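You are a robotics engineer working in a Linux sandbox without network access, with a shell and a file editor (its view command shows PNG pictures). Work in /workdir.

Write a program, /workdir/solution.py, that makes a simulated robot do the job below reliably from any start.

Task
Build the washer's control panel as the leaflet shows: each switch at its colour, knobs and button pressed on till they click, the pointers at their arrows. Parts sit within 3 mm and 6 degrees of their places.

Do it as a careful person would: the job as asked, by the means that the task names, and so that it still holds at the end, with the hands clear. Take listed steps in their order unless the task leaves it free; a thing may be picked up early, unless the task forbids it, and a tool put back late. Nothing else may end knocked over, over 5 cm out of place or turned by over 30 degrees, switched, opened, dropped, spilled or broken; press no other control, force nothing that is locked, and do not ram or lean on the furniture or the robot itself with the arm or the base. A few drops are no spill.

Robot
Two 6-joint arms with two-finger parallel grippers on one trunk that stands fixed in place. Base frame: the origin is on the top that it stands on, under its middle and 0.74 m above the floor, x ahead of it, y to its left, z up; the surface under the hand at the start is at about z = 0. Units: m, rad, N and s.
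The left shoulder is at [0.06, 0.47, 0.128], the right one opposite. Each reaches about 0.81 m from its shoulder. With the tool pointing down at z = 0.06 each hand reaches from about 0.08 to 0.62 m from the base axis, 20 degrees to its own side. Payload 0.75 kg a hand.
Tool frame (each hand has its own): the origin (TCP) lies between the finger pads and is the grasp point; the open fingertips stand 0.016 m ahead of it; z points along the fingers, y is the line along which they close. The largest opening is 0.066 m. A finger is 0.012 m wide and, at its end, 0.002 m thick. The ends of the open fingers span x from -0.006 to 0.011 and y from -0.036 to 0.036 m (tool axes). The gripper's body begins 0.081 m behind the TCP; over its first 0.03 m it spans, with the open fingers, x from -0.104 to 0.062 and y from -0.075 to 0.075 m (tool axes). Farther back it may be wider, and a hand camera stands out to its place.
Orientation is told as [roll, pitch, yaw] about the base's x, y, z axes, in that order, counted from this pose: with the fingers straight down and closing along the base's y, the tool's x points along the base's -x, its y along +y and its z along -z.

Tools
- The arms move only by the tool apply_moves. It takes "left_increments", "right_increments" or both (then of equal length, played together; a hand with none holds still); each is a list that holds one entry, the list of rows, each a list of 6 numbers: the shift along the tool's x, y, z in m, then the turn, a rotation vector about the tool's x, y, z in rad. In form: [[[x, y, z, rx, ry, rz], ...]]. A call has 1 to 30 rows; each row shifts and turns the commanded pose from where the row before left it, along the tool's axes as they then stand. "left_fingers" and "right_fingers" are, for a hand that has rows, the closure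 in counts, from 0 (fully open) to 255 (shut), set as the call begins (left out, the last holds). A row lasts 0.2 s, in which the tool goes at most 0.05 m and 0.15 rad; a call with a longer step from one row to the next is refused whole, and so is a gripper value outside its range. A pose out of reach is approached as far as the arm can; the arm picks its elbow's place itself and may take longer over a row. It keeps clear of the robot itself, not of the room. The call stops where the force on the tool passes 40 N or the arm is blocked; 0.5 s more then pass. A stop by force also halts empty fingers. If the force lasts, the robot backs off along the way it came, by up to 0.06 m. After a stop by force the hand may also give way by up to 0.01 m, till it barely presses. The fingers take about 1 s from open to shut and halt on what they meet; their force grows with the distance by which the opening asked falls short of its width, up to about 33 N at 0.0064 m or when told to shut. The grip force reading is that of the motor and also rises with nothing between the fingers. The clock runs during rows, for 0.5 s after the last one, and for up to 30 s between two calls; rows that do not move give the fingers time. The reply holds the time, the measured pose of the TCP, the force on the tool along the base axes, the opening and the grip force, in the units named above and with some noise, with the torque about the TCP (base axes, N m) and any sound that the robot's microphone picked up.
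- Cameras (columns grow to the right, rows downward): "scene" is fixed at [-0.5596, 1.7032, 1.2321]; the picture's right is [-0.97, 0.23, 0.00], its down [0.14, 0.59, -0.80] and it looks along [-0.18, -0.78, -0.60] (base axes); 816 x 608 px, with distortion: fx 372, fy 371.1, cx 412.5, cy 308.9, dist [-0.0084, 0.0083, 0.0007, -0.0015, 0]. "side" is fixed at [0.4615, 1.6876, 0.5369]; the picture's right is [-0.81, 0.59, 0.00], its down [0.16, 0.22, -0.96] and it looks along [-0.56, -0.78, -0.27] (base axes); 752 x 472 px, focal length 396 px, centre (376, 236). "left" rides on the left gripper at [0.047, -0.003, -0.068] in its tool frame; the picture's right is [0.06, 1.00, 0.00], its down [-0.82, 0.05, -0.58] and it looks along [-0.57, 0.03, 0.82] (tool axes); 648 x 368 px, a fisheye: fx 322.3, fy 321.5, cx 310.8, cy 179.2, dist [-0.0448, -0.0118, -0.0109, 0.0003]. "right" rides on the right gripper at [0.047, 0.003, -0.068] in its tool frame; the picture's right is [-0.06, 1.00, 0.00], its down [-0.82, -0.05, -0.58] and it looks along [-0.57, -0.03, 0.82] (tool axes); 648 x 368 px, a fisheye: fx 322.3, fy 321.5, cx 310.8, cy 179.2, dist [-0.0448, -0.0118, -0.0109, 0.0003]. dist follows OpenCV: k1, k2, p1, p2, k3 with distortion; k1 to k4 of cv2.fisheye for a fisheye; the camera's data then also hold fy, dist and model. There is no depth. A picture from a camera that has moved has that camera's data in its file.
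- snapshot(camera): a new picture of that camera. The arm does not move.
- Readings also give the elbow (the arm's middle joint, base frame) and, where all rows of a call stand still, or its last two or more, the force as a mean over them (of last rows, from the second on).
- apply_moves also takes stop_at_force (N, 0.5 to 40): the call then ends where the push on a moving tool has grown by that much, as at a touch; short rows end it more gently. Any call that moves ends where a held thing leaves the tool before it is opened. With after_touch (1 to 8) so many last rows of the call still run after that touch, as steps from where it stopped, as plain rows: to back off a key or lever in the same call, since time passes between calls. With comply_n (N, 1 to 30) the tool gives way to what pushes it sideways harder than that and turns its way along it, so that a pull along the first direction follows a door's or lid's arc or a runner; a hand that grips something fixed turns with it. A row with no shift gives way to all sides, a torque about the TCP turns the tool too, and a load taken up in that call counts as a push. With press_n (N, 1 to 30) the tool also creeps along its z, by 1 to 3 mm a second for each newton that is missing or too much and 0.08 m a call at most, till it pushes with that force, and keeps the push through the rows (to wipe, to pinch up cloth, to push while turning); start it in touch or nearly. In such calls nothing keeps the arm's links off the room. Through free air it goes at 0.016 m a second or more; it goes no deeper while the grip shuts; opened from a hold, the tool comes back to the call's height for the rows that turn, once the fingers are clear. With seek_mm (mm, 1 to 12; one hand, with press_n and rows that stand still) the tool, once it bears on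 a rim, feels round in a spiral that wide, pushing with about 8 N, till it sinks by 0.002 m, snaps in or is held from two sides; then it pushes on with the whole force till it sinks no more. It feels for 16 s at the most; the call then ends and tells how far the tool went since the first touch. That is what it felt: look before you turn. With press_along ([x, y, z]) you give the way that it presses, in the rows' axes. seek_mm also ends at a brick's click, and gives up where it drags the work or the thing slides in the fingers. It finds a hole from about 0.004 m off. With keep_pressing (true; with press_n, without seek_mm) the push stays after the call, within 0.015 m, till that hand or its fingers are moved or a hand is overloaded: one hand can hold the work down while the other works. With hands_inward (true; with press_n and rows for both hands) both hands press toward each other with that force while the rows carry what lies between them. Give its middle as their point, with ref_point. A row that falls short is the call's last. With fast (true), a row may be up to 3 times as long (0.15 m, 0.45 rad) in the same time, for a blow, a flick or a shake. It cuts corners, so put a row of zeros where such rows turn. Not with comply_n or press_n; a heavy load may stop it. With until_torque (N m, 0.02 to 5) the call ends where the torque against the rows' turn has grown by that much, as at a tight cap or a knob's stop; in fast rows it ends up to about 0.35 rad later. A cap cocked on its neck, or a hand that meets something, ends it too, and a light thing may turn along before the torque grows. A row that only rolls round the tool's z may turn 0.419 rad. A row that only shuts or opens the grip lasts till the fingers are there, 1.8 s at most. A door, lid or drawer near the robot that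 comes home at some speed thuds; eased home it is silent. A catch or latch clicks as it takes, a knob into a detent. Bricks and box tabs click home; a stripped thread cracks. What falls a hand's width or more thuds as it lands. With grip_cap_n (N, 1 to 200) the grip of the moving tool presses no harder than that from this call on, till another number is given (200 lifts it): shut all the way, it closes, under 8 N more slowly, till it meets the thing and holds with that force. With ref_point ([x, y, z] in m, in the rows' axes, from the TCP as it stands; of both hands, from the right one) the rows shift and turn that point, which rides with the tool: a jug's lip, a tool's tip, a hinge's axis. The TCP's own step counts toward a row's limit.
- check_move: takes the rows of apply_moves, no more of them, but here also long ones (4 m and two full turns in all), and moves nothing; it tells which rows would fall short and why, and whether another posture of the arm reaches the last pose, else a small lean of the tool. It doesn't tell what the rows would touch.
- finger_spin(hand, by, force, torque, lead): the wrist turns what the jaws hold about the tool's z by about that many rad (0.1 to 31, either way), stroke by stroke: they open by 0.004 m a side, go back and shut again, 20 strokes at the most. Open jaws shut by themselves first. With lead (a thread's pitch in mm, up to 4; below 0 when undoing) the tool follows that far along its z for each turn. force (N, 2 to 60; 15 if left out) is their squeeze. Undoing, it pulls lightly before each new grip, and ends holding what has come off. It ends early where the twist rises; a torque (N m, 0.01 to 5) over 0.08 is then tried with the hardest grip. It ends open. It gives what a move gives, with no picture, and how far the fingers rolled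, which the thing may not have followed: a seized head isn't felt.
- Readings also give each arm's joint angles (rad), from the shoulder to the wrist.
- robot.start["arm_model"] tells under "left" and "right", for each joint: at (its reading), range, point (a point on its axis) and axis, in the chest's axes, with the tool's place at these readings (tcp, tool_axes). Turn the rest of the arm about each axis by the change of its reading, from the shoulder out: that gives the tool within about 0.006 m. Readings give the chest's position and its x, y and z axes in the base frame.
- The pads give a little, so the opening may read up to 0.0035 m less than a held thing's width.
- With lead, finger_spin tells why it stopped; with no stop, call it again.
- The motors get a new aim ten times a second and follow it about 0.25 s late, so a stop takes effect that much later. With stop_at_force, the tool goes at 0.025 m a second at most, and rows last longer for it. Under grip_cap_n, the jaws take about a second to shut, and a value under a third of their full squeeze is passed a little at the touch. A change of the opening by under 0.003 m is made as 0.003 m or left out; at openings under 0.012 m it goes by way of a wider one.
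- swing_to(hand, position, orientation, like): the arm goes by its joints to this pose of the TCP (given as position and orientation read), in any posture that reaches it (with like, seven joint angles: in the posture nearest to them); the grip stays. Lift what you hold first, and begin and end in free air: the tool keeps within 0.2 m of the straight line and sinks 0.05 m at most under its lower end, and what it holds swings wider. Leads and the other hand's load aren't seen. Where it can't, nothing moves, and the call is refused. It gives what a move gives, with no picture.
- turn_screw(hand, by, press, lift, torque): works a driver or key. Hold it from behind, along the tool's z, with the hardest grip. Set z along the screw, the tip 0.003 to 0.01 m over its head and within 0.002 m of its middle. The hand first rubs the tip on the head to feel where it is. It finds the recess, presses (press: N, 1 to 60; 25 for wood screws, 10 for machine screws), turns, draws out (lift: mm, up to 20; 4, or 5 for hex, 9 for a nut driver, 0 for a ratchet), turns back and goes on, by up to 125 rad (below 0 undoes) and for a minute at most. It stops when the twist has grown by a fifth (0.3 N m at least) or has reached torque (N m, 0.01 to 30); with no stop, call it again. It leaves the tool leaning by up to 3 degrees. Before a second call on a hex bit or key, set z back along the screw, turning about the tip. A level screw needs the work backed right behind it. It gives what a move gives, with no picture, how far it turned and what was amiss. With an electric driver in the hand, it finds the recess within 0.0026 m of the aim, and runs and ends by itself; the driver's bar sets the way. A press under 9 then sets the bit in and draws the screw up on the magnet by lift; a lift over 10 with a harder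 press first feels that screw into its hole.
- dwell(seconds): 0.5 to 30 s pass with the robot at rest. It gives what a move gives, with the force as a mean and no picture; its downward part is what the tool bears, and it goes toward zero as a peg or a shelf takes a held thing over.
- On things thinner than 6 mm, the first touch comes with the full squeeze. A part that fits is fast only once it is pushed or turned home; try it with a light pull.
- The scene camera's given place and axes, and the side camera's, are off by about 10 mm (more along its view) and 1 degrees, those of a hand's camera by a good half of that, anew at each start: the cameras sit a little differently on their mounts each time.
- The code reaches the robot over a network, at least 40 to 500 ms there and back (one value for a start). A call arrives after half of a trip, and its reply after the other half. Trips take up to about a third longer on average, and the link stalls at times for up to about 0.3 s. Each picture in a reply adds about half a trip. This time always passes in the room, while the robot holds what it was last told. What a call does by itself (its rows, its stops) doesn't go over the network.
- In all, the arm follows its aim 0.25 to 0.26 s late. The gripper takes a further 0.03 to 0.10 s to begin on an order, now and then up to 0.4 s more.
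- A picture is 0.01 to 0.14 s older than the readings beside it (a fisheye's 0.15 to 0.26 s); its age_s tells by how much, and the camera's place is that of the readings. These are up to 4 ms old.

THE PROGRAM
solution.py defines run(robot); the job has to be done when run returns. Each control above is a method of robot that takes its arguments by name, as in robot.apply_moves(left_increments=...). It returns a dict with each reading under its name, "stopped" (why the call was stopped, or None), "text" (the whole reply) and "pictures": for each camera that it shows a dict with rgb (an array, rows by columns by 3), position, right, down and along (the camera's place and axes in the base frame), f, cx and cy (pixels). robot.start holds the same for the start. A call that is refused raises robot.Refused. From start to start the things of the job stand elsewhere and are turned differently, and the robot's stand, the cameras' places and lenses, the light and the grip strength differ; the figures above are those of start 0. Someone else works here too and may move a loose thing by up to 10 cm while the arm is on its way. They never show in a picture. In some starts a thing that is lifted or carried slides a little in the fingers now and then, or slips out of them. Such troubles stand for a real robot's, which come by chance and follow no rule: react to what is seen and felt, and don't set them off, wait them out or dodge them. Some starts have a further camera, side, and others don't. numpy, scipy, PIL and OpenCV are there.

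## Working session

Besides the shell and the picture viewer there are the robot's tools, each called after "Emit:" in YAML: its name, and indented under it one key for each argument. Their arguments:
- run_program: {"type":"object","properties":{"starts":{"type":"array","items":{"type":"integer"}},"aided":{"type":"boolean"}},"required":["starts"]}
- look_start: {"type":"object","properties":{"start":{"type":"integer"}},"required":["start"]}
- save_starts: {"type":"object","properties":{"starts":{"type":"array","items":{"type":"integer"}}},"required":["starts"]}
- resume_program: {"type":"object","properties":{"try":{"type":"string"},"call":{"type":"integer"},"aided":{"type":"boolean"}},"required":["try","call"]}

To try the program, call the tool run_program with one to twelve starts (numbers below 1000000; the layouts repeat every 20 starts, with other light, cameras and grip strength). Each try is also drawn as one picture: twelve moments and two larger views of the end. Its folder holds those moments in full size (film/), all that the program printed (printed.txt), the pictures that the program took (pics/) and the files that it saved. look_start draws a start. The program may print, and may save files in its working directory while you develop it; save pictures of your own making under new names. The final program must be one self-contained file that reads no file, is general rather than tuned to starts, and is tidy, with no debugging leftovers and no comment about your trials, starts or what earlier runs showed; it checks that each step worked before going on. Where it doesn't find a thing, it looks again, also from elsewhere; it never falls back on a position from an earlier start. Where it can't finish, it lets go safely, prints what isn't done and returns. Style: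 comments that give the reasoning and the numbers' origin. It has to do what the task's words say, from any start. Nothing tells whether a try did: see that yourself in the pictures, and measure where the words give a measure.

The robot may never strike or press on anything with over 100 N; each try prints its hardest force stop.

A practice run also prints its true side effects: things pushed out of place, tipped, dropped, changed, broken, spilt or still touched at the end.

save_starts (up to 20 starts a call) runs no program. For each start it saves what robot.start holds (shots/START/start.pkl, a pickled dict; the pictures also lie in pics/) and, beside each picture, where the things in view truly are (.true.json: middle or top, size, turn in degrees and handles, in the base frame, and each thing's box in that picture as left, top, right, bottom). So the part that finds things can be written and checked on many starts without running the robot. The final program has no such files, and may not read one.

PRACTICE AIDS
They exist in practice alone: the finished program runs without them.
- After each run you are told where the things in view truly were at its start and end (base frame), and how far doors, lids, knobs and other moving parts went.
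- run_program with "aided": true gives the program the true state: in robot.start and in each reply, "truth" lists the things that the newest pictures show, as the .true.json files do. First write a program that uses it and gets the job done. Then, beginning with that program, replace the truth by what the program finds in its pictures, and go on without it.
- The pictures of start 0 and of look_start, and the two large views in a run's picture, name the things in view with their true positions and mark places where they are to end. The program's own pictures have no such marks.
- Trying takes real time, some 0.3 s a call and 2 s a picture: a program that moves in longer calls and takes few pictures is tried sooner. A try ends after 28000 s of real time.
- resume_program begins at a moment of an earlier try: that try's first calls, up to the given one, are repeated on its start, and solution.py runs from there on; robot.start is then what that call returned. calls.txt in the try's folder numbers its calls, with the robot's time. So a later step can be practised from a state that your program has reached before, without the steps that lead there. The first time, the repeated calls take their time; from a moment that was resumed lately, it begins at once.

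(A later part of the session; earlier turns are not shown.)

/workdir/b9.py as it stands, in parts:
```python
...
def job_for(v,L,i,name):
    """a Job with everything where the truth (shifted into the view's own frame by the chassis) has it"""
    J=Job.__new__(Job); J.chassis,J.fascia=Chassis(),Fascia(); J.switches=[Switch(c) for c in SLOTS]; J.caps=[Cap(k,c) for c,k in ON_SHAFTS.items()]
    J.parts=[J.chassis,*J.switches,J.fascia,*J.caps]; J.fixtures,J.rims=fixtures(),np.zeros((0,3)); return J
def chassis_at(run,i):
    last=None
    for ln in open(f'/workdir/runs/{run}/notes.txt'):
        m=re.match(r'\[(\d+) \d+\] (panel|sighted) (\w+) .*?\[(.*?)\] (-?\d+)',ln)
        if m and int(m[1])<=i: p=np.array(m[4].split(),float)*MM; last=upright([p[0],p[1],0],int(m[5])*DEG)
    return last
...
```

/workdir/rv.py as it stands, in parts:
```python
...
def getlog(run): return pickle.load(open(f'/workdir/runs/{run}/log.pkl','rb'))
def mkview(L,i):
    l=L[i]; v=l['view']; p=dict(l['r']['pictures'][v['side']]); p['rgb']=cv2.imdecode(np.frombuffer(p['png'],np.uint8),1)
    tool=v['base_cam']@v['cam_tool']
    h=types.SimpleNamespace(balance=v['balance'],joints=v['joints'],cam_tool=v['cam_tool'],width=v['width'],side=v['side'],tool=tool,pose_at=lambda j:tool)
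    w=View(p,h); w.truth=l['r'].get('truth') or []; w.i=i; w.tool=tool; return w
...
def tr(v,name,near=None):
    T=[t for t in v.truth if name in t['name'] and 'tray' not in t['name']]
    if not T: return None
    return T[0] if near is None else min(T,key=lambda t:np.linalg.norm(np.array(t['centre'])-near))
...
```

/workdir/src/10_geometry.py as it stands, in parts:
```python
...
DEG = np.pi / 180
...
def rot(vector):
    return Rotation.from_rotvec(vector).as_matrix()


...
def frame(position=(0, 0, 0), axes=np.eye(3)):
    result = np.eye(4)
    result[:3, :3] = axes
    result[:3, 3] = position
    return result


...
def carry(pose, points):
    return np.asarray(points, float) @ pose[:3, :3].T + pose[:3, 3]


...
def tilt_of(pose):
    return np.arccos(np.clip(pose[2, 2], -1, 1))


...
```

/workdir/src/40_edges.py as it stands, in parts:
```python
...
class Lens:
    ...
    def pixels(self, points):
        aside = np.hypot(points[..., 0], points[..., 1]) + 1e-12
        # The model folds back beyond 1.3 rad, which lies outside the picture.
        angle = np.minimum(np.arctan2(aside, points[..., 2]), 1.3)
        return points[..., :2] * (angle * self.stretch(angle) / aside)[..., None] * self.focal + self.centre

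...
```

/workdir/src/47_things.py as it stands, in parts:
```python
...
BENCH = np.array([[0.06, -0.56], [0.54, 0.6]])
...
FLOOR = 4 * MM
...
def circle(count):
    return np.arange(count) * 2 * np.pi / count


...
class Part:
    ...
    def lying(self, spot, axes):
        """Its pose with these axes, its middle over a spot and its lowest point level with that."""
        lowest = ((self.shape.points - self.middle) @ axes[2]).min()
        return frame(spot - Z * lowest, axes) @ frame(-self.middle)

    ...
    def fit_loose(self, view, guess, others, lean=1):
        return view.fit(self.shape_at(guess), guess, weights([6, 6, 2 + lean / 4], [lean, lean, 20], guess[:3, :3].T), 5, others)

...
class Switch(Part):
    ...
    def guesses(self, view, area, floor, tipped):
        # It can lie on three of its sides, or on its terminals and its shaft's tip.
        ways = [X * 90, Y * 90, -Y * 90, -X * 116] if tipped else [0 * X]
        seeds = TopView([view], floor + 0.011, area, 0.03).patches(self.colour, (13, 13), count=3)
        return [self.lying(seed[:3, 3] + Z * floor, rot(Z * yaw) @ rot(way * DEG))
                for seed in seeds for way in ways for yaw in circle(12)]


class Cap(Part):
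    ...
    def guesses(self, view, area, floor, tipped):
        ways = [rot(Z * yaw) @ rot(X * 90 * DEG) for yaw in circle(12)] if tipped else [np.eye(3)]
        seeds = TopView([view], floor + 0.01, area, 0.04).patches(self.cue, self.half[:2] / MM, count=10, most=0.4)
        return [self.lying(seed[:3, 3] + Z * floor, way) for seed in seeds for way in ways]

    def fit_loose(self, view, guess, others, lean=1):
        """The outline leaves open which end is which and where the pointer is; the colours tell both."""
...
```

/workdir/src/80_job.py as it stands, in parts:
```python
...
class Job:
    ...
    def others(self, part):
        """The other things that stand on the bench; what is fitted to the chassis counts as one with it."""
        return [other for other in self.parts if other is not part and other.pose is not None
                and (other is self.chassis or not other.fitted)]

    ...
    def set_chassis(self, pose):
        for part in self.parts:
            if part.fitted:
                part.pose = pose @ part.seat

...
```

Emit:
run_program:
  starts: [160,162,165,166,169,171,174,177]
  aided: true

```text
start 160: the program ran to its end; ended at 1530 s after 787 calls; force stops 0; side effects: none; picture: runs/012_start160/film.png
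truly, at the start (base frame, m): panel chassis middle [0.234, 0.088, 0.021], turned -87.0 degrees; blue switch middle [0.39, 0.446, 0.026], turned -83.0 degrees; red switch middle [0.335, 0.395, 0.026], turned 27.0 degrees; black switch middle [0.388, 0.326, 0.026], turned -87.0 degrees; yellow switch middle [0.22, 0.363, 0.026], turned -4.0 degrees; green switch middle [0.297, 0.314, 0.026], turned -122.0 degrees; printed fascia middle [0.39, -0.3, 0.025], turned 165.0 degrees; small knob middle [0.229, -0.193, 0.014], turned 173.0 degrees; small knob middle [0.253, -0.138, 0.014], turned -132.0 degrees; large knob middle [0.308, -0.17, 0.014], turned -77.0 degrees; small knob middle [0.361, -0.179, 0.014], turned 86.0 degrees; start button middle [0.42, -0.174, 0.012], turned -92.0 degrees; beige knob tray middle [0.306, -0.215, 0.007], turned -92.0 degrees; panel leaflet middle [0.592, 0.09, 0.133], turned -90.0 degrees; beige switch tray middle [0.324, 0.387, 0.006], turned -91.0 degrees
truly, at the end (base frame, m): panel chassis middle [0.27, -0.008, 0.021], turned -3.0 degrees; blue switch middle [0.171, 0.001, 0.029], turned -3.0 degrees; red switch middle [0.223, -0.001, 0.029], turned -3.0 degrees; black switch middle [0.278, -0.004, 0.029], turned -3.0 degrees; yellow switch middle [0.334, -0.006, 0.029], turned -3.0 degrees; green switch middle [0.378, -0.009, 0.029], turned -2.0 degrees; printed fascia middle [0.271, -0.008, 0.045], turned -3.0 degrees; small knob middle [0.334, -0.011, 0.048], turned -3.0 degrees; small knob middle [0.223, -0.006, 0.048], turned -3.0 degrees; large knob middle [0.278, -0.009, 0.048], turned -3.0 degrees; small knob middle [0.171, -0.004, 0.048], turned -3.0 degrees; start button middle [0.378, -0.014, 0.046], turned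 -81.0 degrees; beige switch tray middle [0.324, 0.387, 0.006], turned -91.0 degrees; beige knob tray middle [0.306, -0.215, 0.007], turned -92.0 degrees; panel leaflet middle [0.592, 0.09, 0.133], turned -90.0 degrees
Fitting the small knob: the right hand was stopped on its way
Fitting the small knob: the small knob isn't in the fingers
The panel is built.

start 162: the program ran to its end; ended at 1635 s after 841 calls; force stops 0; side effects: none; picture: runs/012_start162/film.png
truly, at the start (base frame, m): panel chassis middle [0.296, -0.066, 0.021], turned 4.0 degrees; blue switch middle [0.397, 0.356, 0.026], turned -82.0 degrees; red switch middle [0.329, 0.281, 0.026], turned 86.0 degrees; black switch middle [0.379, 0.146, 0.022], turned 99.0 degrees; yellow switch middle [0.251, 0.292, 0.026], turned 95.0 degrees; green switch middle [0.216, 0.206, 0.026], turned 143.0 degrees; printed fascia middle [0.332, -0.381, 0.025], turned 0.0 degrees; small knob middle [0.22, -0.27, 0.014], turned -65.0 degrees; small knob middle [0.28, -0.269, 0.014], turned 179.0 degrees; large knob middle [0.332, -0.27, 0.014], turned -75.0 degrees; small knob middle [0.395, -0.291, 0.014], turned 85.0 degrees; start button middle [0.444, -0.27, 0.012], turned -90.0 degrees; panel leaflet middle [0.592, -0.01, 0.133], turned -90.0 degrees; beige knob tray middle [0.332, -0.315, 0.007], turned -90.0 degrees; beige switch tray middle [0.332, 0.295, 0.006], turned -90.0 degrees
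truly, at the end (base frame, m): panel chassis middle [0.233, -0.043, 0.021], turned 25.0 degrees; blue switch middle [0.141, -0.081, 0.029], turned 25.0 degrees; red switch middle [0.188, -0.058, 0.029], turned 25.0 degrees; black switch middle [0.238, -0.034, 0.029], turned 25.0 degrees; yellow switch middle [0.288, -0.011, 0.029], turned 25.0 degrees; green switch middle [0.329, 0.008, 0.029], turned 25.0 degrees; printed fascia middle [0.233, -0.043, 0.045], turned 25.0 degrees; small knob middle [0.19, -0.063, 0.048], turned 25.0 degrees; small knob middle [0.29, -0.015, 0.048], turned 26.0 degrees; large knob middle [0.24, -0.039, 0.048], turned 25.0 degrees; small knob middle [0.143, -0.085, 0.048], turned 26.0 degrees; start button middle [0.331, 0.004, 0.046], turned -68.0 degrees; beige knob tray middle [0.333, -0.317, 0.007], turned -90.0 degrees; beige switch tray middle [0.332, 0.295, 0.006], turned -90.0 degrees; blue tape gun middle [0.111, 0.694, 0.029], turned 10.0 degrees
Fitting the blue switch: the left hand was stopped on its way
Fitting the black switch: the left hand was stopped on its way
Fitting the yellow switch: the yellow switch isn't in the fingers
Fitting the small knob: the right hand was stopped on its way
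Fitting the large knob: the right hand was stopped on its way
Fitting the button: the right hand was stopped on its way
The panel is built.

start 165: the program ran to its end; ended at 1841 s after 1005 calls; force stops 0; side effects: none; picture: runs/012_start165/film.png
truly, at the start (base frame, m): panel chassis middle [0.242, 0.111, 0.021], turned -157.0 degrees; blue switch middle [0.392, 0.447, 0.026], turned -85.0 degrees; red switch middle [0.326, 0.401, 0.026], turned -90.0 degrees; black switch middle [0.347, 0.291, 0.026], turned -108.0 degrees; yellow switch middle [0.215, 0.418, 0.026], turned 134.0 degrees; green switch middle [0.227, 0.308, 0.026], turned -121.0 degrees; printed fascia middle [0.426, -0.321, 0.024], turned 0.0 degrees; small knob middle [0.283, -0.056, 0.01], turned 124.0 degrees; small knob middle [0.25, -0.161, 0.014], turned -128.0 degrees; large knob middle [0.295, -0.219, 0.014], turned -7.0 degrees; small knob middle [0.369, -0.193, 0.014], turned -147.0 degrees; start button middle [0.419, -0.184, 0.012], turned -88.0 degrees; beige knob tray middle [0.309, -0.233, 0.007], turned -88.0 degrees; panel leaflet middle [0.592, 0.09, 0.133], turned -90.0 degrees; beige switch tray middle [0.324, 0.39, 0.006], turned -93.0 degrees
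truly, at the end (base frame, m): panel chassis middle [0.261, 0.035, 0.021], turned 166.0 degrees; blue switch middle [0.357, 0.006, 0.029], turned 166.0 degrees; red switch middle [0.306, 0.018, 0.029], turned 166.0 degrees; black switch middle [0.252, 0.032, 0.029], turned 166.0 degrees; yellow switch middle [0.199, 0.045, 0.029], turned 166.0 degrees; green switch middle [0.155, 0.057, 0.029], turned 166.0 degrees; printed fascia middle [0.262, 0.035, 0.045], turned 166.0 degrees; small knob middle [0.2, 0.05, 0.048], turned 166.0 degrees; small knob middle [0.358, 0.011, 0.048], turned 166.0 degrees; large knob middle [0.253, 0.037, 0.048], turned 166.0 degrees; small knob middle [0.307, 0.023, 0.048], turned 167.0 degrees; start button middle [0.157, 0.062, 0.046], turned 76.0 degrees; beige switch tray middle [0.324, 0.39, 0.006], turned -93.0 degrees; beige knob tray middle [0.314, -0.23, 0.007], turned -88.0 degrees; panel leaflet middle [0.592, 0.09, 0.133], turned -90.0 degrees
Fitting the blue switch: the left hand was stopped on its way
Fitting the blue switch: it doesn't go in
Fitting the yellow switch: the left hand was stopped on its way
Fitting the large knob: the large knob isn't in the fingers
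Fitting the small knob: the small knob isn't in the fingers
The panel is built.

start 166: the program ran to its end; ended at 2304 s after 1108 calls; force stops 0; side effects: none; picture: runs/012_start166/film.png
truly, at the start (base frame, m): panel chassis middle [0.341, -0.004, 0.021], turned -94.0 degrees; blue switch middle [0.435, 0.367, 0.026], turned -79.0 degrees; red switch middle [0.386, 0.316, 0.026], turned -70.0 degrees; black switch middle [0.457, 0.12, 0.022], turned 124.0 degrees; yellow switch middle [0.302, 0.342, 0.026], turned -82.0 degrees; green switch middle [0.354, 0.205, 0.026], turned 63.0 degrees; printed fascia middle [0.395, -0.46, 0.025], turned -3.0 degrees; small knob middle [0.272, -0.311, 0.014], turned 71.0 degrees; small knob middle [0.309, -0.26, 0.014], turned -134.0 degrees; large knob middle [0.363, -0.293, 0.014], turned -79.0 degrees; small knob middle [0.421, -0.267, 0.014], turned -34.0 degrees; start button middle [0.475, -0.3, 0.012], turned -94.0 degrees; panel leaflet middle [0.642, -0.01, 0.133], turned -90.0 degrees; beige switch tray middle [0.373, 0.303, 0.006], turned -87.0 degrees; beige knob tray middle [0.36, -0.338, 0.007], turned -94.0 degrees
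truly, at the end (base frame, m): panel chassis middle [0.231, -0.011, 0.021], turned -136.0 degrees; blue switch middle [0.306, 0.056, 0.029], turned -136.0 degrees; red switch middle [0.269, 0.02, 0.029], turned -136.0 degrees; black switch middle [0.229, -0.019, 0.029], turned -136.0 degrees; yellow switch middle [0.189, -0.058, 0.029], turned -136.0 degrees; green switch middle [0.157, -0.089, 0.029], turned -136.0 degrees; printed fascia middle [0.231, -0.01, 0.045], turned -136.0 degrees; small knob middle [0.266, 0.023, 0.048], turned -136.0 degrees; small knob middle [0.186, -0.054, 0.048], turned -136.0 degrees; large knob middle [0.225, -0.016, 0.048], turned -136.0 degrees; small knob middle [0.303, 0.059, 0.048], turned -137.0 degrees; start button middle [0.154, -0.086, 0.046], turned 33.0 degrees; beige knob tray middle [0.36, -0.338, 0.007], turned -94.0 degrees; beige switch tray middle [0.373, 0.303, 0.006], turned -87.0 degrees; blue tape gun middle [0.161, 0.694, 0.029], turned 10.0 degrees
Fitting the red switch: the red switch isn't in the fingers
Fitting the fascia: it doesn't sit in its place
Fitting the small knob: it doesn't go in
Fitting the small knob: the right hand was stopped on its way
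Fitting the button: the button isn't in the fingers
The panel is built.

start 169: the program ran to its end; ended at 1682 s after 793 calls; force stops 0; side effects: none; picture: runs/012_start169/film.png
truly, at the start (base frame, m): panel chassis middle [0.29, 0.099, 0.021], turned -40.0 degrees; blue switch middle [0.397, 0.456, 0.026], turned -82.0 degrees; red switch middle [0.331, 0.353, 0.026], turned -100.0 degrees; black switch middle [0.397, 0.336, 0.026], turned -86.0 degrees; yellow switch middle [0.303, 0.42, 0.026], turned -52.0 degrees; green switch middle [0.224, 0.328, 0.026], turned -73.0 degrees; printed fascia middle [0.389, -0.313, 0.025], turned 17.0 degrees; small knob middle [0.22, -0.17, 0.014], turned -65.0 degrees; small knob middle [0.276, -0.14, 0.014], turned -130.0 degrees; large knob middle [0.332, -0.17, 0.014], turned -75.0 degrees; small knob middle [0.359, -0.119, 0.014], turned 108.0 degrees; start button middle [0.444, -0.17, 0.012], turned -90.0 degrees; beige knob tray middle [0.332, -0.215, 0.007], turned -90.0 degrees; panel leaflet middle [0.592, 0.09, 0.133], turned -90.0 degrees; beige switch tray middle [0.332, 0.395, 0.006], turned -90.0 degrees
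truly, at the end (base frame, m): panel chassis middle [0.288, -0.012, 0.021], turned 4.0 degrees; blue switch middle [0.188, -0.014, 0.029], turned 4.0 degrees; red switch middle [0.24, -0.011, 0.029], turned 4.0 degrees; black switch middle [0.295, -0.007, 0.029], turned 5.0 degrees; yellow switch middle [0.35, -0.002, 0.029], turned 4.0 degrees; green switch middle [0.395, 0.001, 0.029], turned 4.0 degrees; printed fascia middle [0.288, -0.012, 0.045], turned 4.0 degrees; small knob middle [0.24, -0.016, 0.048], turned 4.0 degrees; small knob middle [0.188, -0.019, 0.048], turned 4.0 degrees; large knob middle [0.296, -0.012, 0.048], turned 5.0 degrees; small knob middle [0.351, -0.007, 0.048], turned 5.0 degrees; start button middle [0.395, -0.004, 0.046], turned -84.0 degrees; beige switch tray middle [0.332, 0.395, 0.006], turned -90.0 degrees; beige knob tray middle [0.332, -0.215, 0.007], turned -90.0 degrees; panel leaflet middle [0.592, 0.09, 0.133], turned -90.0 degrees
Fitting the red switch: the left hand was stopped on its way
Fitting the yellow switch: the left hand was stopped on its way
Fitting the small knob: the small knob isn't in the fingers
The panel is built.

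start 171: the program ran to its end; ended at 2107 s after 1086 calls; force stops 0; side effects: none; picture: runs/012_start171/film.png
truly, at the start (base frame, m): panel chassis middle [0.342, 0.082, 0.021], turned -45.0 degrees; blue switch middle [0.397, 0.456, 0.026], turned -82.0 degrees; red switch middle [0.333, 0.425, 0.026], turned 25.0 degrees; black switch middle [0.373, 0.292, 0.026], turned -76.0 degrees; yellow switch middle [0.217, 0.363, 0.026], turned 123.0 degrees; green switch middle [0.228, 0.314, 0.026], turned 87.0 degrees; printed fascia middle [0.317, -0.278, 0.025], turned 4.0 degrees; small knob middle [0.221, -0.194, 0.014], turned 5.0 degrees; small knob middle [0.253, -0.14, 0.014], turned -126.0 degrees; large knob middle [0.311, -0.167, 0.014], turned -71.0 degrees; small knob middle [0.368, -0.102, 0.014], turned 146.0 degrees; start button middle [0.422, -0.16, 0.012], turned -86.0 degrees; beige knob tray middle [0.313, -0.212, 0.007], turned -86.0 degrees; panel leaflet middle [0.592, 0.09, 0.133], turned -90.0 degrees; beige switch tray middle [0.332, 0.395, 0.006], turned -90.0 degrees
truly, at the end (base frame, m): panel chassis middle [0.255, -0.02, 0.021], turned 5.0 degrees; blue switch middle [0.156, -0.024, 0.029], turned 5.0 degrees; red switch middle [0.207, -0.019, 0.029], turned 6.0 degrees; black switch middle [0.263, -0.014, 0.029], turned 5.0 degrees; yellow switch middle [0.318, -0.008, 0.029], turned 6.0 degrees; green switch middle [0.363, -0.004, 0.029], turned 5.0 degrees; printed fascia middle [0.256, -0.019, 0.045], turned 5.0 degrees; small knob middle [0.208, -0.024, 0.048], turned 6.0 degrees; small knob middle [0.156, -0.029, 0.048], turned 5.0 degrees; large knob middle [0.285, -0.078, 0.017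], turned 29.0 degrees; small knob middle [0.318, -0.013, 0.048], turned 6.0 degrees; start button middle [0.363, -0.009, 0.046], turned -76.0 degrees; beige switch tray middle [0.332, 0.395, 0.006], turned -90.0 degrees; beige knob tray middle [0.313, -0.212, 0.007], turned -86.0 degrees; panel leaflet middle [0.592, 0.09, 0.133], turned -90.0 degrees
Fitting the blue switch: the left hand was stopped on its way
Fitting the red switch: the left hand was stopped on its way
Fitting the red switch: it doesn't go in
Fitting the black switch: the black switch isn't in the fingers
Fitting the black switch: it doesn't sit in its place
Fitting the large knob: the right hand was stopped on its way
GAVE UP large knob the large knob is nowhere to be seen
Not fitted: large knob

start 174: the program ran to its end; ended at 1363 s after 722 calls; force stops 0; side effects: none; picture: runs/012_start174/film.png
truly, at the start (base frame, m): panel chassis middle [0.353, 0.112, 0.021], turned 129.0 degrees; blue switch middle [0.392, 0.456, 0.026], turned -83.0 degrees; red switch middle [0.307, 0.432, 0.026], turned 1.0 degrees; black switch middle [0.404, 0.288, 0.026], turned 124.0 degrees; yellow switch middle [0.247, 0.428, 0.026], turned -77.0 degrees; green switch middle [0.248, 0.292, 0.026], turned 113.0 degrees; printed fascia middle [0.278, -0.335, 0.024], turned 162.0 degrees; small knob middle [0.22, -0.17, 0.014], turned -65.0 degrees; small knob middle [0.253, -0.111, 0.014], turned 175.0 degrees; large knob middle [0.332, -0.17, 0.014], turned -75.0 degrees; small knob middle [0.357, -0.109, 0.014], turned -77.0 degrees; start button middle [0.444, -0.17, 0.012], turned -90.0 degrees; beige knob tray middle [0.332, -0.215, 0.007], turned -90.0 degrees;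 panel leaflet middle [0.592, 0.09, 0.133], turned -90.0 degrees; beige switch tray middle [0.327, 0.396, 0.006], turned -91.0 degrees
truly, at the end (base frame, m): panel chassis middle [0.259, 0.068, 0.021], turned 167.0 degrees; blue switch middle [0.356, 0.041, 0.029], turned 167.0 degrees; red switch middle [0.305, 0.053, 0.029], turned 167.0 degrees; black switch middle [0.251, 0.065, 0.029], turned 167.0 degrees; yellow switch middle [0.197, 0.077, 0.029], turned 167.0 degrees; green switch middle [0.153, 0.088, 0.029], turned 167.0 degrees; printed fascia middle [0.26, 0.069, 0.045], turned 167.0 degrees; small knob middle [0.198, 0.082, 0.048], turned 167.0 degrees; small knob middle [0.306, 0.058, 0.048], turned 167.0 degrees; large knob middle [0.252, 0.07, 0.048], turned 168.0 degrees; small knob middle [0.357, 0.046, 0.048], turned 167.0 degrees; start button middle [0.154, 0.093, 0.046], turned 75.0 degrees; beige switch tray middle [0.327, 0.396, 0.006], turned -91.0 degrees; beige knob tray middle [0.331, -0.215, 0.007], turned -90.0 degrees; panel leaflet middle [0.592, 0.09, 0.133], turned -90.0 degrees
Fitting the blue switch: the left hand was stopped on its way
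Fitting the black switch: the black switch isn't in the fingers
Fitting the small knob: the small knob isn't in the fingers
The panel is built.

start 177: the program ran to its end; ended at 1671 s after 775 calls; force stops 0; side effects: none; picture: runs/012_start177/film.png
truly, at the start (base frame, m): panel chassis middle [0.231, 0.127, 0.021], turned 6.0 degrees; blue switch middle [0.389, 0.468, 0.026], turned -85.0 degrees; red switch middle [0.339, 0.411, 0.026], turned -49.0 degrees; black switch middle [0.373, 0.311, 0.026], turned 83.0 degrees; yellow switch middle [0.232, 0.431, 0.026], turned -47.0 degrees; green switch middle [0.261, 0.373, 0.026], turned 18.0 degrees; printed fascia middle [0.34, -0.32, 0.025], turned 36.0 degrees; small knob middle [0.22, -0.17, 0.014], turned -65.0 degrees; small knob middle [0.276, -0.14, 0.014], turned -130.0 degrees; large knob middle [0.33, -0.112, 0.014], turned 4.0 degrees; small knob middle [0.382, -0.114, 0.014], turned -117.0 degrees; start button middle [0.444, -0.17, 0.012], turned -90.0 degrees; beige knob tray middle [0.332, -0.215, 0.007], turned -90.0 degrees; panel leaflet middle [0.597, 0.106, 0.133], turned -91.0 degrees; beige switch tray middle [0.321, 0.411, 0.006], turned -93.0 degrees
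truly, at the end (base frame, m): panel chassis middle [0.259, -0.006, 0.021], turned 2.0 degrees; blue switch middle [0.159, -0.003, 0.029], turned 2.0 degrees; red switch middle [0.211, -0.002, 0.029], turned 1.0 degrees; black switch middle [0.267, 0.0, 0.029], turned 2.0 degrees; yellow switch middle [0.321, 0.001, 0.029], turned 2.0 degrees; green switch middle [0.367, 0.002, 0.029], turned 1.0 degrees; printed fascia middle [0.259, -0.005, 0.045], turned 2.0 degrees; small knob middle [0.322, -0.004, 0.048], turned 2.0 degrees; small knob middle [0.159, -0.008, 0.048], turned 2.0 degrees; large knob middle [0.267, -0.005, 0.048], turned 3.0 degrees; small knob middle [0.211, -0.007, 0.048], turned 2.0 degrees; start button middle [0.367, -0.003, 0.046], turned -84.0 degrees; beige switch tray middle [0.322, 0.411, 0.006], turned -93.0 degrees; beige knob tray middle [0.335, -0.216, 0.007], turned -90.0 degrees; panel leaflet middle [0.597, 0.106, 0.133], turned -91.0 degrees
Fitting the green switch: the green switch isn't in the fingers
Fitting the large knob: the large knob isn't in the fingers
The panel is built.
```

```bash
cd /workdir && grep -n "INDUCED\|TROUBLE\|searched\|GAVE\|RECOVER\|STOPOVER" runs/012_start171/notes.txt | cut -c1-200 | tail -60; ls runs/012_start171/film | tail -4
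```

```text
63:[71 166] INDUCED DROP blue switch [320.1 270.  107.2]
64:[71 166] TROUBLE blue switch the left hand was stopped on its way
65:[72 168] RECOVER blue switch [319.  272.4  79.8] 0.00
66:[80 180] searched blue switch w0.66 n60 [326 290   8] -61 err [ 0.3 -1.2  6.1 -7.  -5.3 -0.1] tilt16
99:[140 312] INDUCED DROP red switch [314.8 147.7 105.2]
100:[140 312] TROUBLE red switch the left hand was stopped on its way
101:[141 314] RECOVER red switch [312.4 149.5  77.4] 0.00
102:[149 326] searched red switch w0.48 n45 [322 184   3] -103 err [ 4.7  0.   3.5 -0.2 -0.2  1.1] tilt23
108:[160 357] searched red switch [322 184   3] -103 err [ 4.7  0.   3.5 -0.2 -0.2  1.1] tilt23
109:[162 366] searched red switch [322 184   3] -103 err [ 4.7  0.   3.5 -0.2 -0.2  1.1] tilt23
110:[164 371] searched red switch [322 184   3] -103 err [ 4.7  0.   3.5 -0.2 -0.2  1.1] tilt23
111:[166 377] searched red switch [322 184   3] -103 err [ 4.7  0.   3.5 -0.2 -0.2  1.1] tilt23
112:[168 384] searched red switch [322 184   3] -103 err [ 4.7  0.   3.5 -0.2 -0.2  1.1] tilt23
113:[170 396] searched red switch [322 184   3] -103 err [ 4.7  0.   3.5 -0.2 -0.2  1.1] tilt23
114:[172 402] searched red switch [322 184   3] -103 err [ 4.7  0.   3.5 -0.2 -0.2  1.1] tilt23
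115:[174 410] searched red switch [322 184   3] -103 err [ 4.7  0.   3.5 -0.2 -0.2  1.1] tilt23
116:[176 419] searched red switch [322 184   3] -103 err [ 4.7  0.   3.5 -0.2 -0.2  1.1] tilt23
117:[180 433] searched red switch [322 184   3] -103 err [ 4.7  0.   3.5 -0.2 -0.2  1.1] tilt23
118:[182 444] searched red switch [322 184   3] -103 err [ 4.7  0.   3.5 -0.2 -0.2  1.1] tilt23
119:[184 450] searched red switch w0.60 n44 [312 193  20] -12 err [ -1.8 -11.8  19.8 -69.1  69.8  70.6] tilt23
120:[184 450] grasp FOR STOPOVER red switch 5.09 [-39.9  35. ] 3.28 [-2.8 -0.8] [507.8 298.2] [319.3 417.1   7.6] 89.94 15.00
122:[189 469] grasp FOR STOPOVER red switch 3.04 [ 36.3 -35.4] 11.71 [0.8 2.4] [323.8 235.2] [317.7 413.8  14.5] 107.02 35.00
124:[199 503] searched red switch w0.55 n45 [325 187  -1] 79 err [   0.7    2.4   -1.4   10.9    5.6 -176.5] tilt23
216:[312 675] TROUBLE red switch it doesn't go in
217:[313 676] RECOVER red switch [307.7 114.5  29.1] 22.90
229:[337 716] searched red switch w0.64 n57 [325 186   1] -101 err [ 2.   0.4  1.1  0.1 -8.7  1.7] tilt22
259:[392 820] INDUCED DROP black switch [347.9  74.7  49.3]
260:[392 820] TROUBLE black switch the black switch isn't in the fingers
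261:[393 821] RECOVER black switch [347.4  75.2  21.2] 7.50
262:[401 833] searched black switch w0.60 n50 [347  77   6] -45 err [-1.8  0.7 -0.6 -0.1  0.2  0.1] tilt0
292:[444 904] TROUBLE black switch it doesn't sit in its place
293:[452 915] searched black switch w0.63 n53 [346  78  10] -45 err [-2.9  1.   2.9 -0.  -0.3 -0.1] tilt0
615:[905 1678] INDUCED DROP large knob [266.2 -31.4 105.8]
616:[905 1678] TROUBLE large knob the right hand was stopped on its way
617:[906 1680] RECOVER large knob [266.6 -32.4  81.5] 0.00
618:[914 1693] searched large knob [267 -32  81] -2 err [  6.   48.8  86.5  -0.6   0.1 -30.6] tilt146
619:[916 1701] searched large knob [267 -32  81] -2 err [  6.   48.8  86.5  -0.6   0.1 -30.6] tilt146
620:[918 1709] searched large knob [267 -32  81] -2 err [  6.   48.8  86.5  -0.6   0.1 -30.6] tilt146
621:[920 1716] searched large knob [267 -32  81] -2 err [  6.   48.8  86.5  -0.6   0.1 -30.6] tilt146
622:[922 1722] searched large knob [267 -32  81] -2 err [  6.   48.8  86.5  -0.6   0.1 -30.6] tilt146
623:[924 1731] searched large knob [267 -32  81] -2 err [  6.   48.8  86.5  -0.6   0.1 -30.6] tilt146
624:[926 1739] searched large knob [267 -32  81] -2 err [  6.   48.8  86.5  -0.6   0.1 -30.6] tilt146
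625:[928 1745] searched large knob [267 -32  81] -2 err [  6.   48.8  86.5  -0.6   0.1 -30.6] tilt146
626:[932 1759] searched large knob [267 -32  81] -2 err [  6.   48.8  86.5  -0.6   0.1 -30.6] tilt146
627:[934 1766] searched large knob [267 -32  81] -2 err [  6.   48.8  86.5  -0.6   0.1 -30.6] tilt146
628:[936 1772] searched large knob [267 -32  81] -2 err [  6.   48.8  86.5  -0.6   0.1 -30.6] tilt146
629:[938 1779] searched large knob [267 -32  81] -2 err [  6.   48.8  86.5  -0.6   0.1 -30.6] tilt146
630:[940 1785] searched large knob [267 -32  81] -2 err [  6.   48.8  86.5  -0.6   0.1 -30.6] tilt146
631:[942 1795] searched large knob [267 -32  81] -2 err [  6.   48.8  86.5  -0.6   0.1 -30.6] tilt146
632:[944 1804] searched large knob [267 -32  81] -2 err [  6.   48.8  86.5  -0.6   0.1 -30.6] tilt146
633:[946 1816] searched large knob [267 -32  81] -2 err [  6.   48.8  86.5  -0.6   0.1 -30.6] tilt146
634:[948 1823] searched large knob [267 -32  81] -2 err [  6.   48.8  86.5  -0.6   0.1 -30.6] tilt146
635:[950 1831] searched large knob [267 -32  81] -2 err [  6.   48.8  86.5  -0.6   0.1 -30.6] tilt146
636:[952 1840] searched large knob [267 -32  81] -2 err [  6.   48.8  86.5  -0.6   0.1 -30.6] tilt146
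637:[954 1848] searched large knob [267 -32  81] -2 err [  6.   48.8  86.5  -0.6   0.1 -30.6] tilt146
638:[954 1848] GAVE UP large knob the large knob is nowhere to be seen
639:[954 1848] grasp FOR STOPOVER small knob 0.86 [0. 0.] 4.46 [-0.7 -1.4] [493.6 358.3] [ 400. -420.    4.] 0.40 0.00
657:[993 1937] searched small knob w0.60 n76 [ 400 -421   -3] 149 err [-1.  -1.  -2.8  0.  -0.1  0.6] tilt0
08_1194s.png
09_1398s.png
10_1722s.png
11_2107s.png
```

View /workdir/runs/012_start171/film.png

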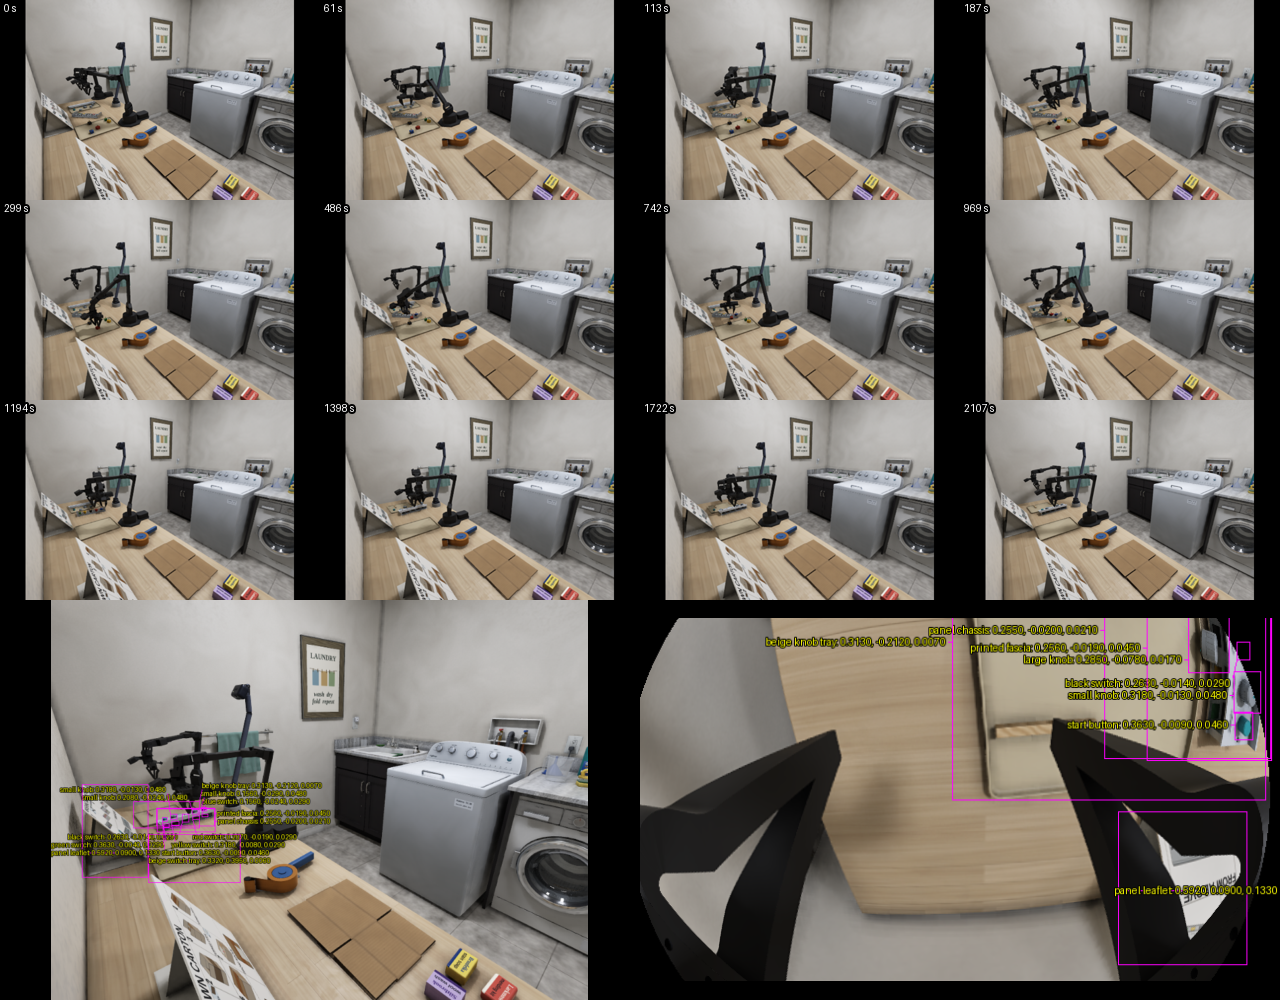

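```bash
cd /workdir && cat b9.py; cat > c6.py <<'EOF'
from rv import *
L=getlog('012_start171')
ims=[]
for i in (914,924,926,928,934,936,944,946,952):
    v=mkview(L,i); t=tr(v,'large knob')
    if t is None: continue
    u=v.lens.pixels(carry(v.cam_base,np.array([t['centre']])))[0]
    x,y=np.clip(u,[70,70],[578,298]).astype(int)
    ims.append(cv2.resize(np.clip(v.rgb,0,255).astype(np.uint8)[y-70:y+70,x-70:x+70,::-1],None,fx=2.5,fy=2.5,interpolation=cv2.INTER_CUBIC)); print(i,u,t['centre'],t['tilt'])
cv2.imwrite('v/a.png',np.vstack([np.hstack((ims[k:k+4]+[ims[0]*0]*4)[:4]) for k in range(0,len(ims),4)]))
EOF
python3 c6.py
```

```text
"""re-runs locate() on given views: run call part-name [pose from truth]"""
from rv import *
def job_for(v,L,i,name):
    """a Job with everything where the truth (shifted into the view's own frame by the chassis) has it"""
    J=Job.__new__(Job); J.chassis,J.fascia=Chassis(),Fascia(); J.switches=[Switch(c) for c in SLOTS]; J.caps=[Cap(k,c) for c,k in ON_SHAFTS.items()]
    J.parts=[J.chassis,*J.switches,J.fascia,*J.caps]; J.fixtures,J.rims=fixtures(),np.zeros((0,3)); return J
def chassis_at(run,i):
    last=None
    for ln in open(f'/workdir/runs/{run}/notes.txt'):
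        m=re.match(r'\[(\d+) \d+\] (panel|sighted) (\w+) .*?\[(.*?)\] (-?\d+)',ln)
        if m and int(m[1])<=i: p=np.array(m[4].split(),float)*MM; last=upright([p[0],p[1],0],int(m[5])*DEG)
    return last
if __name__=='__main__':
  for run,views,idx,fit_upto in [('009_start140',(206,213,217),2+1,3),('009_start140',(626,628,644),9,9),('009_start142',(208,210,224),3,3),('009_start146',(534,536,542,548),8,8),('009_start154',(504,506,508),9,9)]:
    L=getlog(run)
    for i in views:
        v=mkview(L,i); J=job_for(v,L,i,0)
        for p in J.parts[:fit_upto]: p.fitted=True
        J.set_chassis(chassis_at(run,i)); p=J.parts[idx]; p.pose=raised(J.chassis.pose@p.seat,0.02)
        t0=time.time(); f=J.locate(v,p,BENCH,0.2)
        print(run,i,p.name,f and 'w%.2f'%f.worth,f and tw(twist_between(J.chassis.pose@p.seat,f.place)),'%.0fs'%(time.time()-t0))
914 [260.21 131.52] [0.285, -0.078, 0.017] 146
924 [344.05 361.05] [0.285, -0.078, 0.017] 146
926 [225.26 247.  ] [0.285, -0.078, 0.017] 146
928 [134.88  59.97] [0.285, -0.078, 0.017] 146
934 [415.7  408.17] [0.285, -0.078, 0.017] 146
936 [349.89 359.26] [0.285, -0.078, 0.017] 146
944 [259.34 211.43] [0.285, -0.078, 0.017] 146
946 [ 414.6 -139.5] [0.285, -0.078, 0.017] 146
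952 [348.66 279.6 ] [0.285, -0.078, 0.017] 146
```

View /workdir/v/a.png

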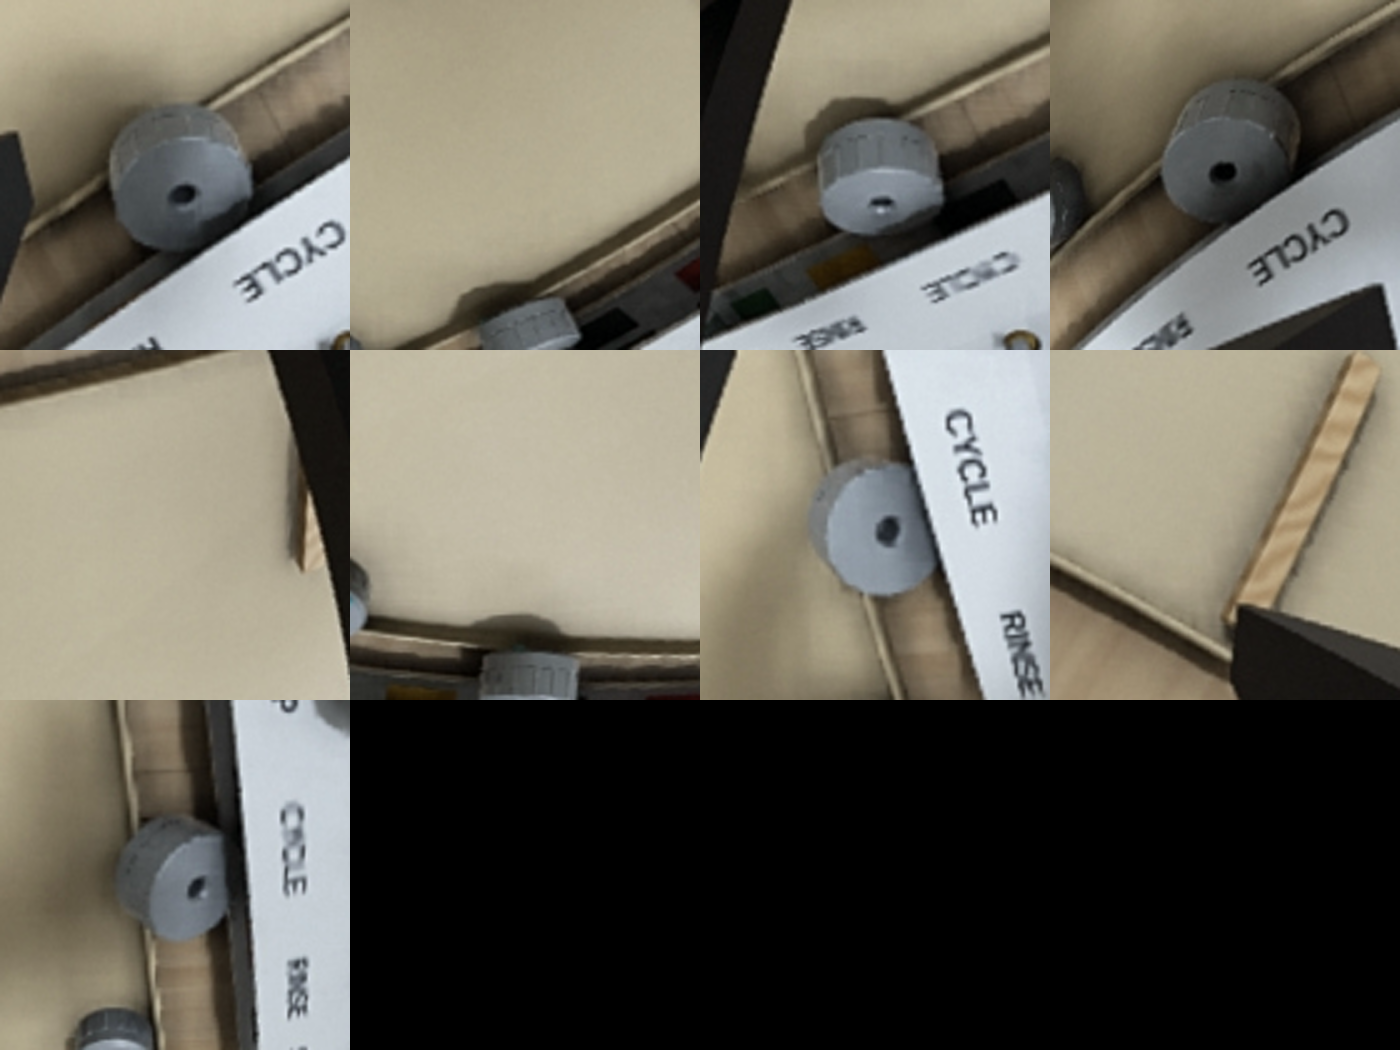

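```bash
cd /workdir && sed -n 1,100p src/45_views.py; cat > c7.py <<'EOF'
from b9 import *
run='012_start171'; L=getlog(run)
for i in (914,926,928,944,952):
    v=mkview(L,i); J=job_for(v,L,i,0)
    for p in J.parts[:9]: p.fitted=True
    J.set_chassis(chassis_at(run,i)); p=J.parts[9]; p.pose=frame([.267,-.032,.081])
    G=p.guesses(v,BENCH,FLOOR,False); c=np.array([.285,-.078,.017])
    print(i,p.name,[round(np.linalg.norm(carry(g,p.middle)-c)*1e3) for g in G])
    for lean in (15,):
        F=[p.fit_loose(v,p.lying(c*[1,1,0],rot(Z*y)@rot(X*30*DEG)),J.others(p),lean) for y in circle(6)]
        print([('%.2f'%f.worth,round(tilt_of(f.place)/DEG),round(np.linalg.norm(carry(f.place,p.middle)-c)*1e3)) for f in F])
EOF
python3 c7.py
```

```text
# ---------------------------------------------------------------------------
# Pictures of the bench
# ---------------------------------------------------------------------------

CELL = 2.5 * MM


class View(Image):
    """A picture together with the camera's true pose."""

    def __init__(self, picture, hand):
        super().__init__(picture, hand.balance)
        self.hand, self.joints = hand, hand.joints
        self.screens = [(hand.cam_tool, fingers_shape(hand.width), 1 * MM)]
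        self.place()

    def place(self):
        """Works out where the camera was, by the hand's present calibration."""
        self.base_cam = self.hand.pose_at(self.joints) @ inverse(self.hand.cam_tool)
        self.cam_base = inverse(self.base_cam)

    def colours(self, points):
        return self.sample(self.lens.pixels(carry(self.cam_base, points)))

    def shows(self, points):
        """Which points lie in plain view: near, not at a grazing angle and not behind the fingers."""
        rays = points - self.base_cam[:3, 3]
        distance = np.linalg.norm(rays, axis=-1)
        seen = (distance < 0.5) & (-rays[..., 2] > 0.35 * distance)
        seen[seen] = self.clear(carry(self.cam_base, points[seen]))
        return seen

    def fit(self, shape, pose, firmness, reach_mm, others=(), start=None):
        """Fits a shape near a pose in the base frame, which holds it so firmly. The result's place is in that frame."""
        reach = reach_mm * MM * self.lens.focal[0] / np.linalg.norm(pose[:3, 3] - self.base_cam[:3, 3])
        reaches = [each for each in (18, 12, 8, 5) if each < 1.25 * reach] + [3, 2, 2]
        screens = [(self.cam_base @ part.pose, part.shape, 1 * MM) for part in others]
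        fit = Fit(self, shape, self.cam_base @ (pose if start is None else start), self.cam_base @ pose,
                  firmness, reaches, screens)
        fit.view, fit.place = self, self.base_cam @ fit.pose
        return fit


class TopView:
    """What some views show of a level plane, as seen from straight above, within an area.

    The area is given by its low and high corner, and holds the middles of the things sought; the
    border takes in the rest of them.
    """

    def __init__(self, views, height, area, border):
        self.area = area
        low, high = area[0] - border, area[1] + border
        self.points = np.stack(np.meshgrid(*map(np.arange, low, high, [CELL] * 2), [height], indexing="ij"), -1)[:, :, 0]
        total, count = np.zeros(self.points.shape, np.float32), np.zeros(self.points.shape[:2], np.float32)
        for view in views:
            seen = view.shows(self.points)
            total[seen] += view.colours(self.points[seen])
            count += seen
        self.seen = np.minimum(count, 1)
        self.rgb = total / np.maximum(count, 1)[..., None]

    def patches(self, cue, half_mm, yaws=(0,), count=4, most=0.6, band_mm=1000):
        """The likeliest poses of a rectangle that has more of a cue inside than around it.

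        Contrast counts up to most, so that a small vivid thing can't outdo a large pale one, and
        only within a band along the outline.
        """
        if not self.seen.any():
            return []
        signal = self.rgb @ CUE_MIX[CUE_INDEX[cue]] / (self.rgb.mean(axis=2) + 25)
        signal = np.clip(signal - np.median(signal[self.seen > 0]), -most, most) * self.seen
        span = int((np.hypot(*half_mm) + 15) * MM / CELL)
        around = np.mgrid[-span:span + 1, -span:span + 1].transpose(1, 2, 0) * CELL / MM

        def mean(mask):
            mask = np.float32(mask / mask.sum())
            sums = [cv2.filter2D(each, -1, mask, borderType=cv2.BORDER_CONSTANT) for each in (signal, self.seen)]
            return sums[0] / (sums[1] + 0.2)

        scores = []
        for yaw in yaws:
            outside = (np.abs(around @ rot(Z * yaw)[:2, :2]) - half_mm).max(axis=2)
            scores.append(mean((outside < 0) & (outside > -band_mm)) - mean((outside > 2) & (outside < 14)))
        best = np.max(scores, axis=0) * within(self.area, self.points)
        apart = int(min(half_mm) * MM / CELL) * 2 + 1
        peaks = np.argwhere((best == cv2.dilate(best, np.ones((apart, apart)))) & (best > 0.08 * most))
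        peaks = sorted(map(tuple, peaks), key=lambda cell: -best[cell])[:count]
        return [upright(self.points[cell] * [1, 1, 0], yaws[np.argmax([score[cell] for score in scores])])
                for cell in peaks]


def within(area, points):
    return np.all((points[..., :2] >= area[0]) & (points[..., :2] <= area[1]), axis=-1)


def area_around(pose, radius):
    return pose[:2, 3] + np.array([[-radius], [radius]])


914 large knob [155, 263, 3, 158, 162, 87, 242, 135, 64, 122]
[('0.35', 29, 2), ('0.34', 34, 2), ('0.31', 18, 3), ('0.63', 148, 1), ('0.35', 10, 8), ('0.35', 30, 4)]
926 large knob [4, 53, 115, 139, 68, 160, 302, 178, 130, 139]
[('0.37', 26, 1), ('0.35', 38, 2), ('0.23', 29, 4), ('0.50', 34, 2), ('0.28', 24, 2), ('0.36', 24, 2)]
928 large knob [498, 66, 88, 91, 383, 106, 384, 9, 210, 57]
[('0.34', 27, 4), ('0.28', 34, 1), ('0.26', 27, 4), ('0.60', 149, 1), ('0.36', 22, 2), ('0.34', 33, 6)]
944 large knob [85, 121, 274, 363, 157, 152, 4, 81, 132, 120]
[('0.23', 27, 4), ('0.27', 25, 3), ('0.23', 32, 2), ('0.56', 148, 1), ('0.54', 148, 2), ('0.26', 19, 5)]
952 large knob [86, 6, 378, 182, 152, 111, 360, 91, 217, 245]
[('0.32', 30, 2), ('0.28', 29, 2), ('0.24', 19, 5), ('0.40', 26, 2), ('0.33', 18, 1), ('0.34', 16, 2)]
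```

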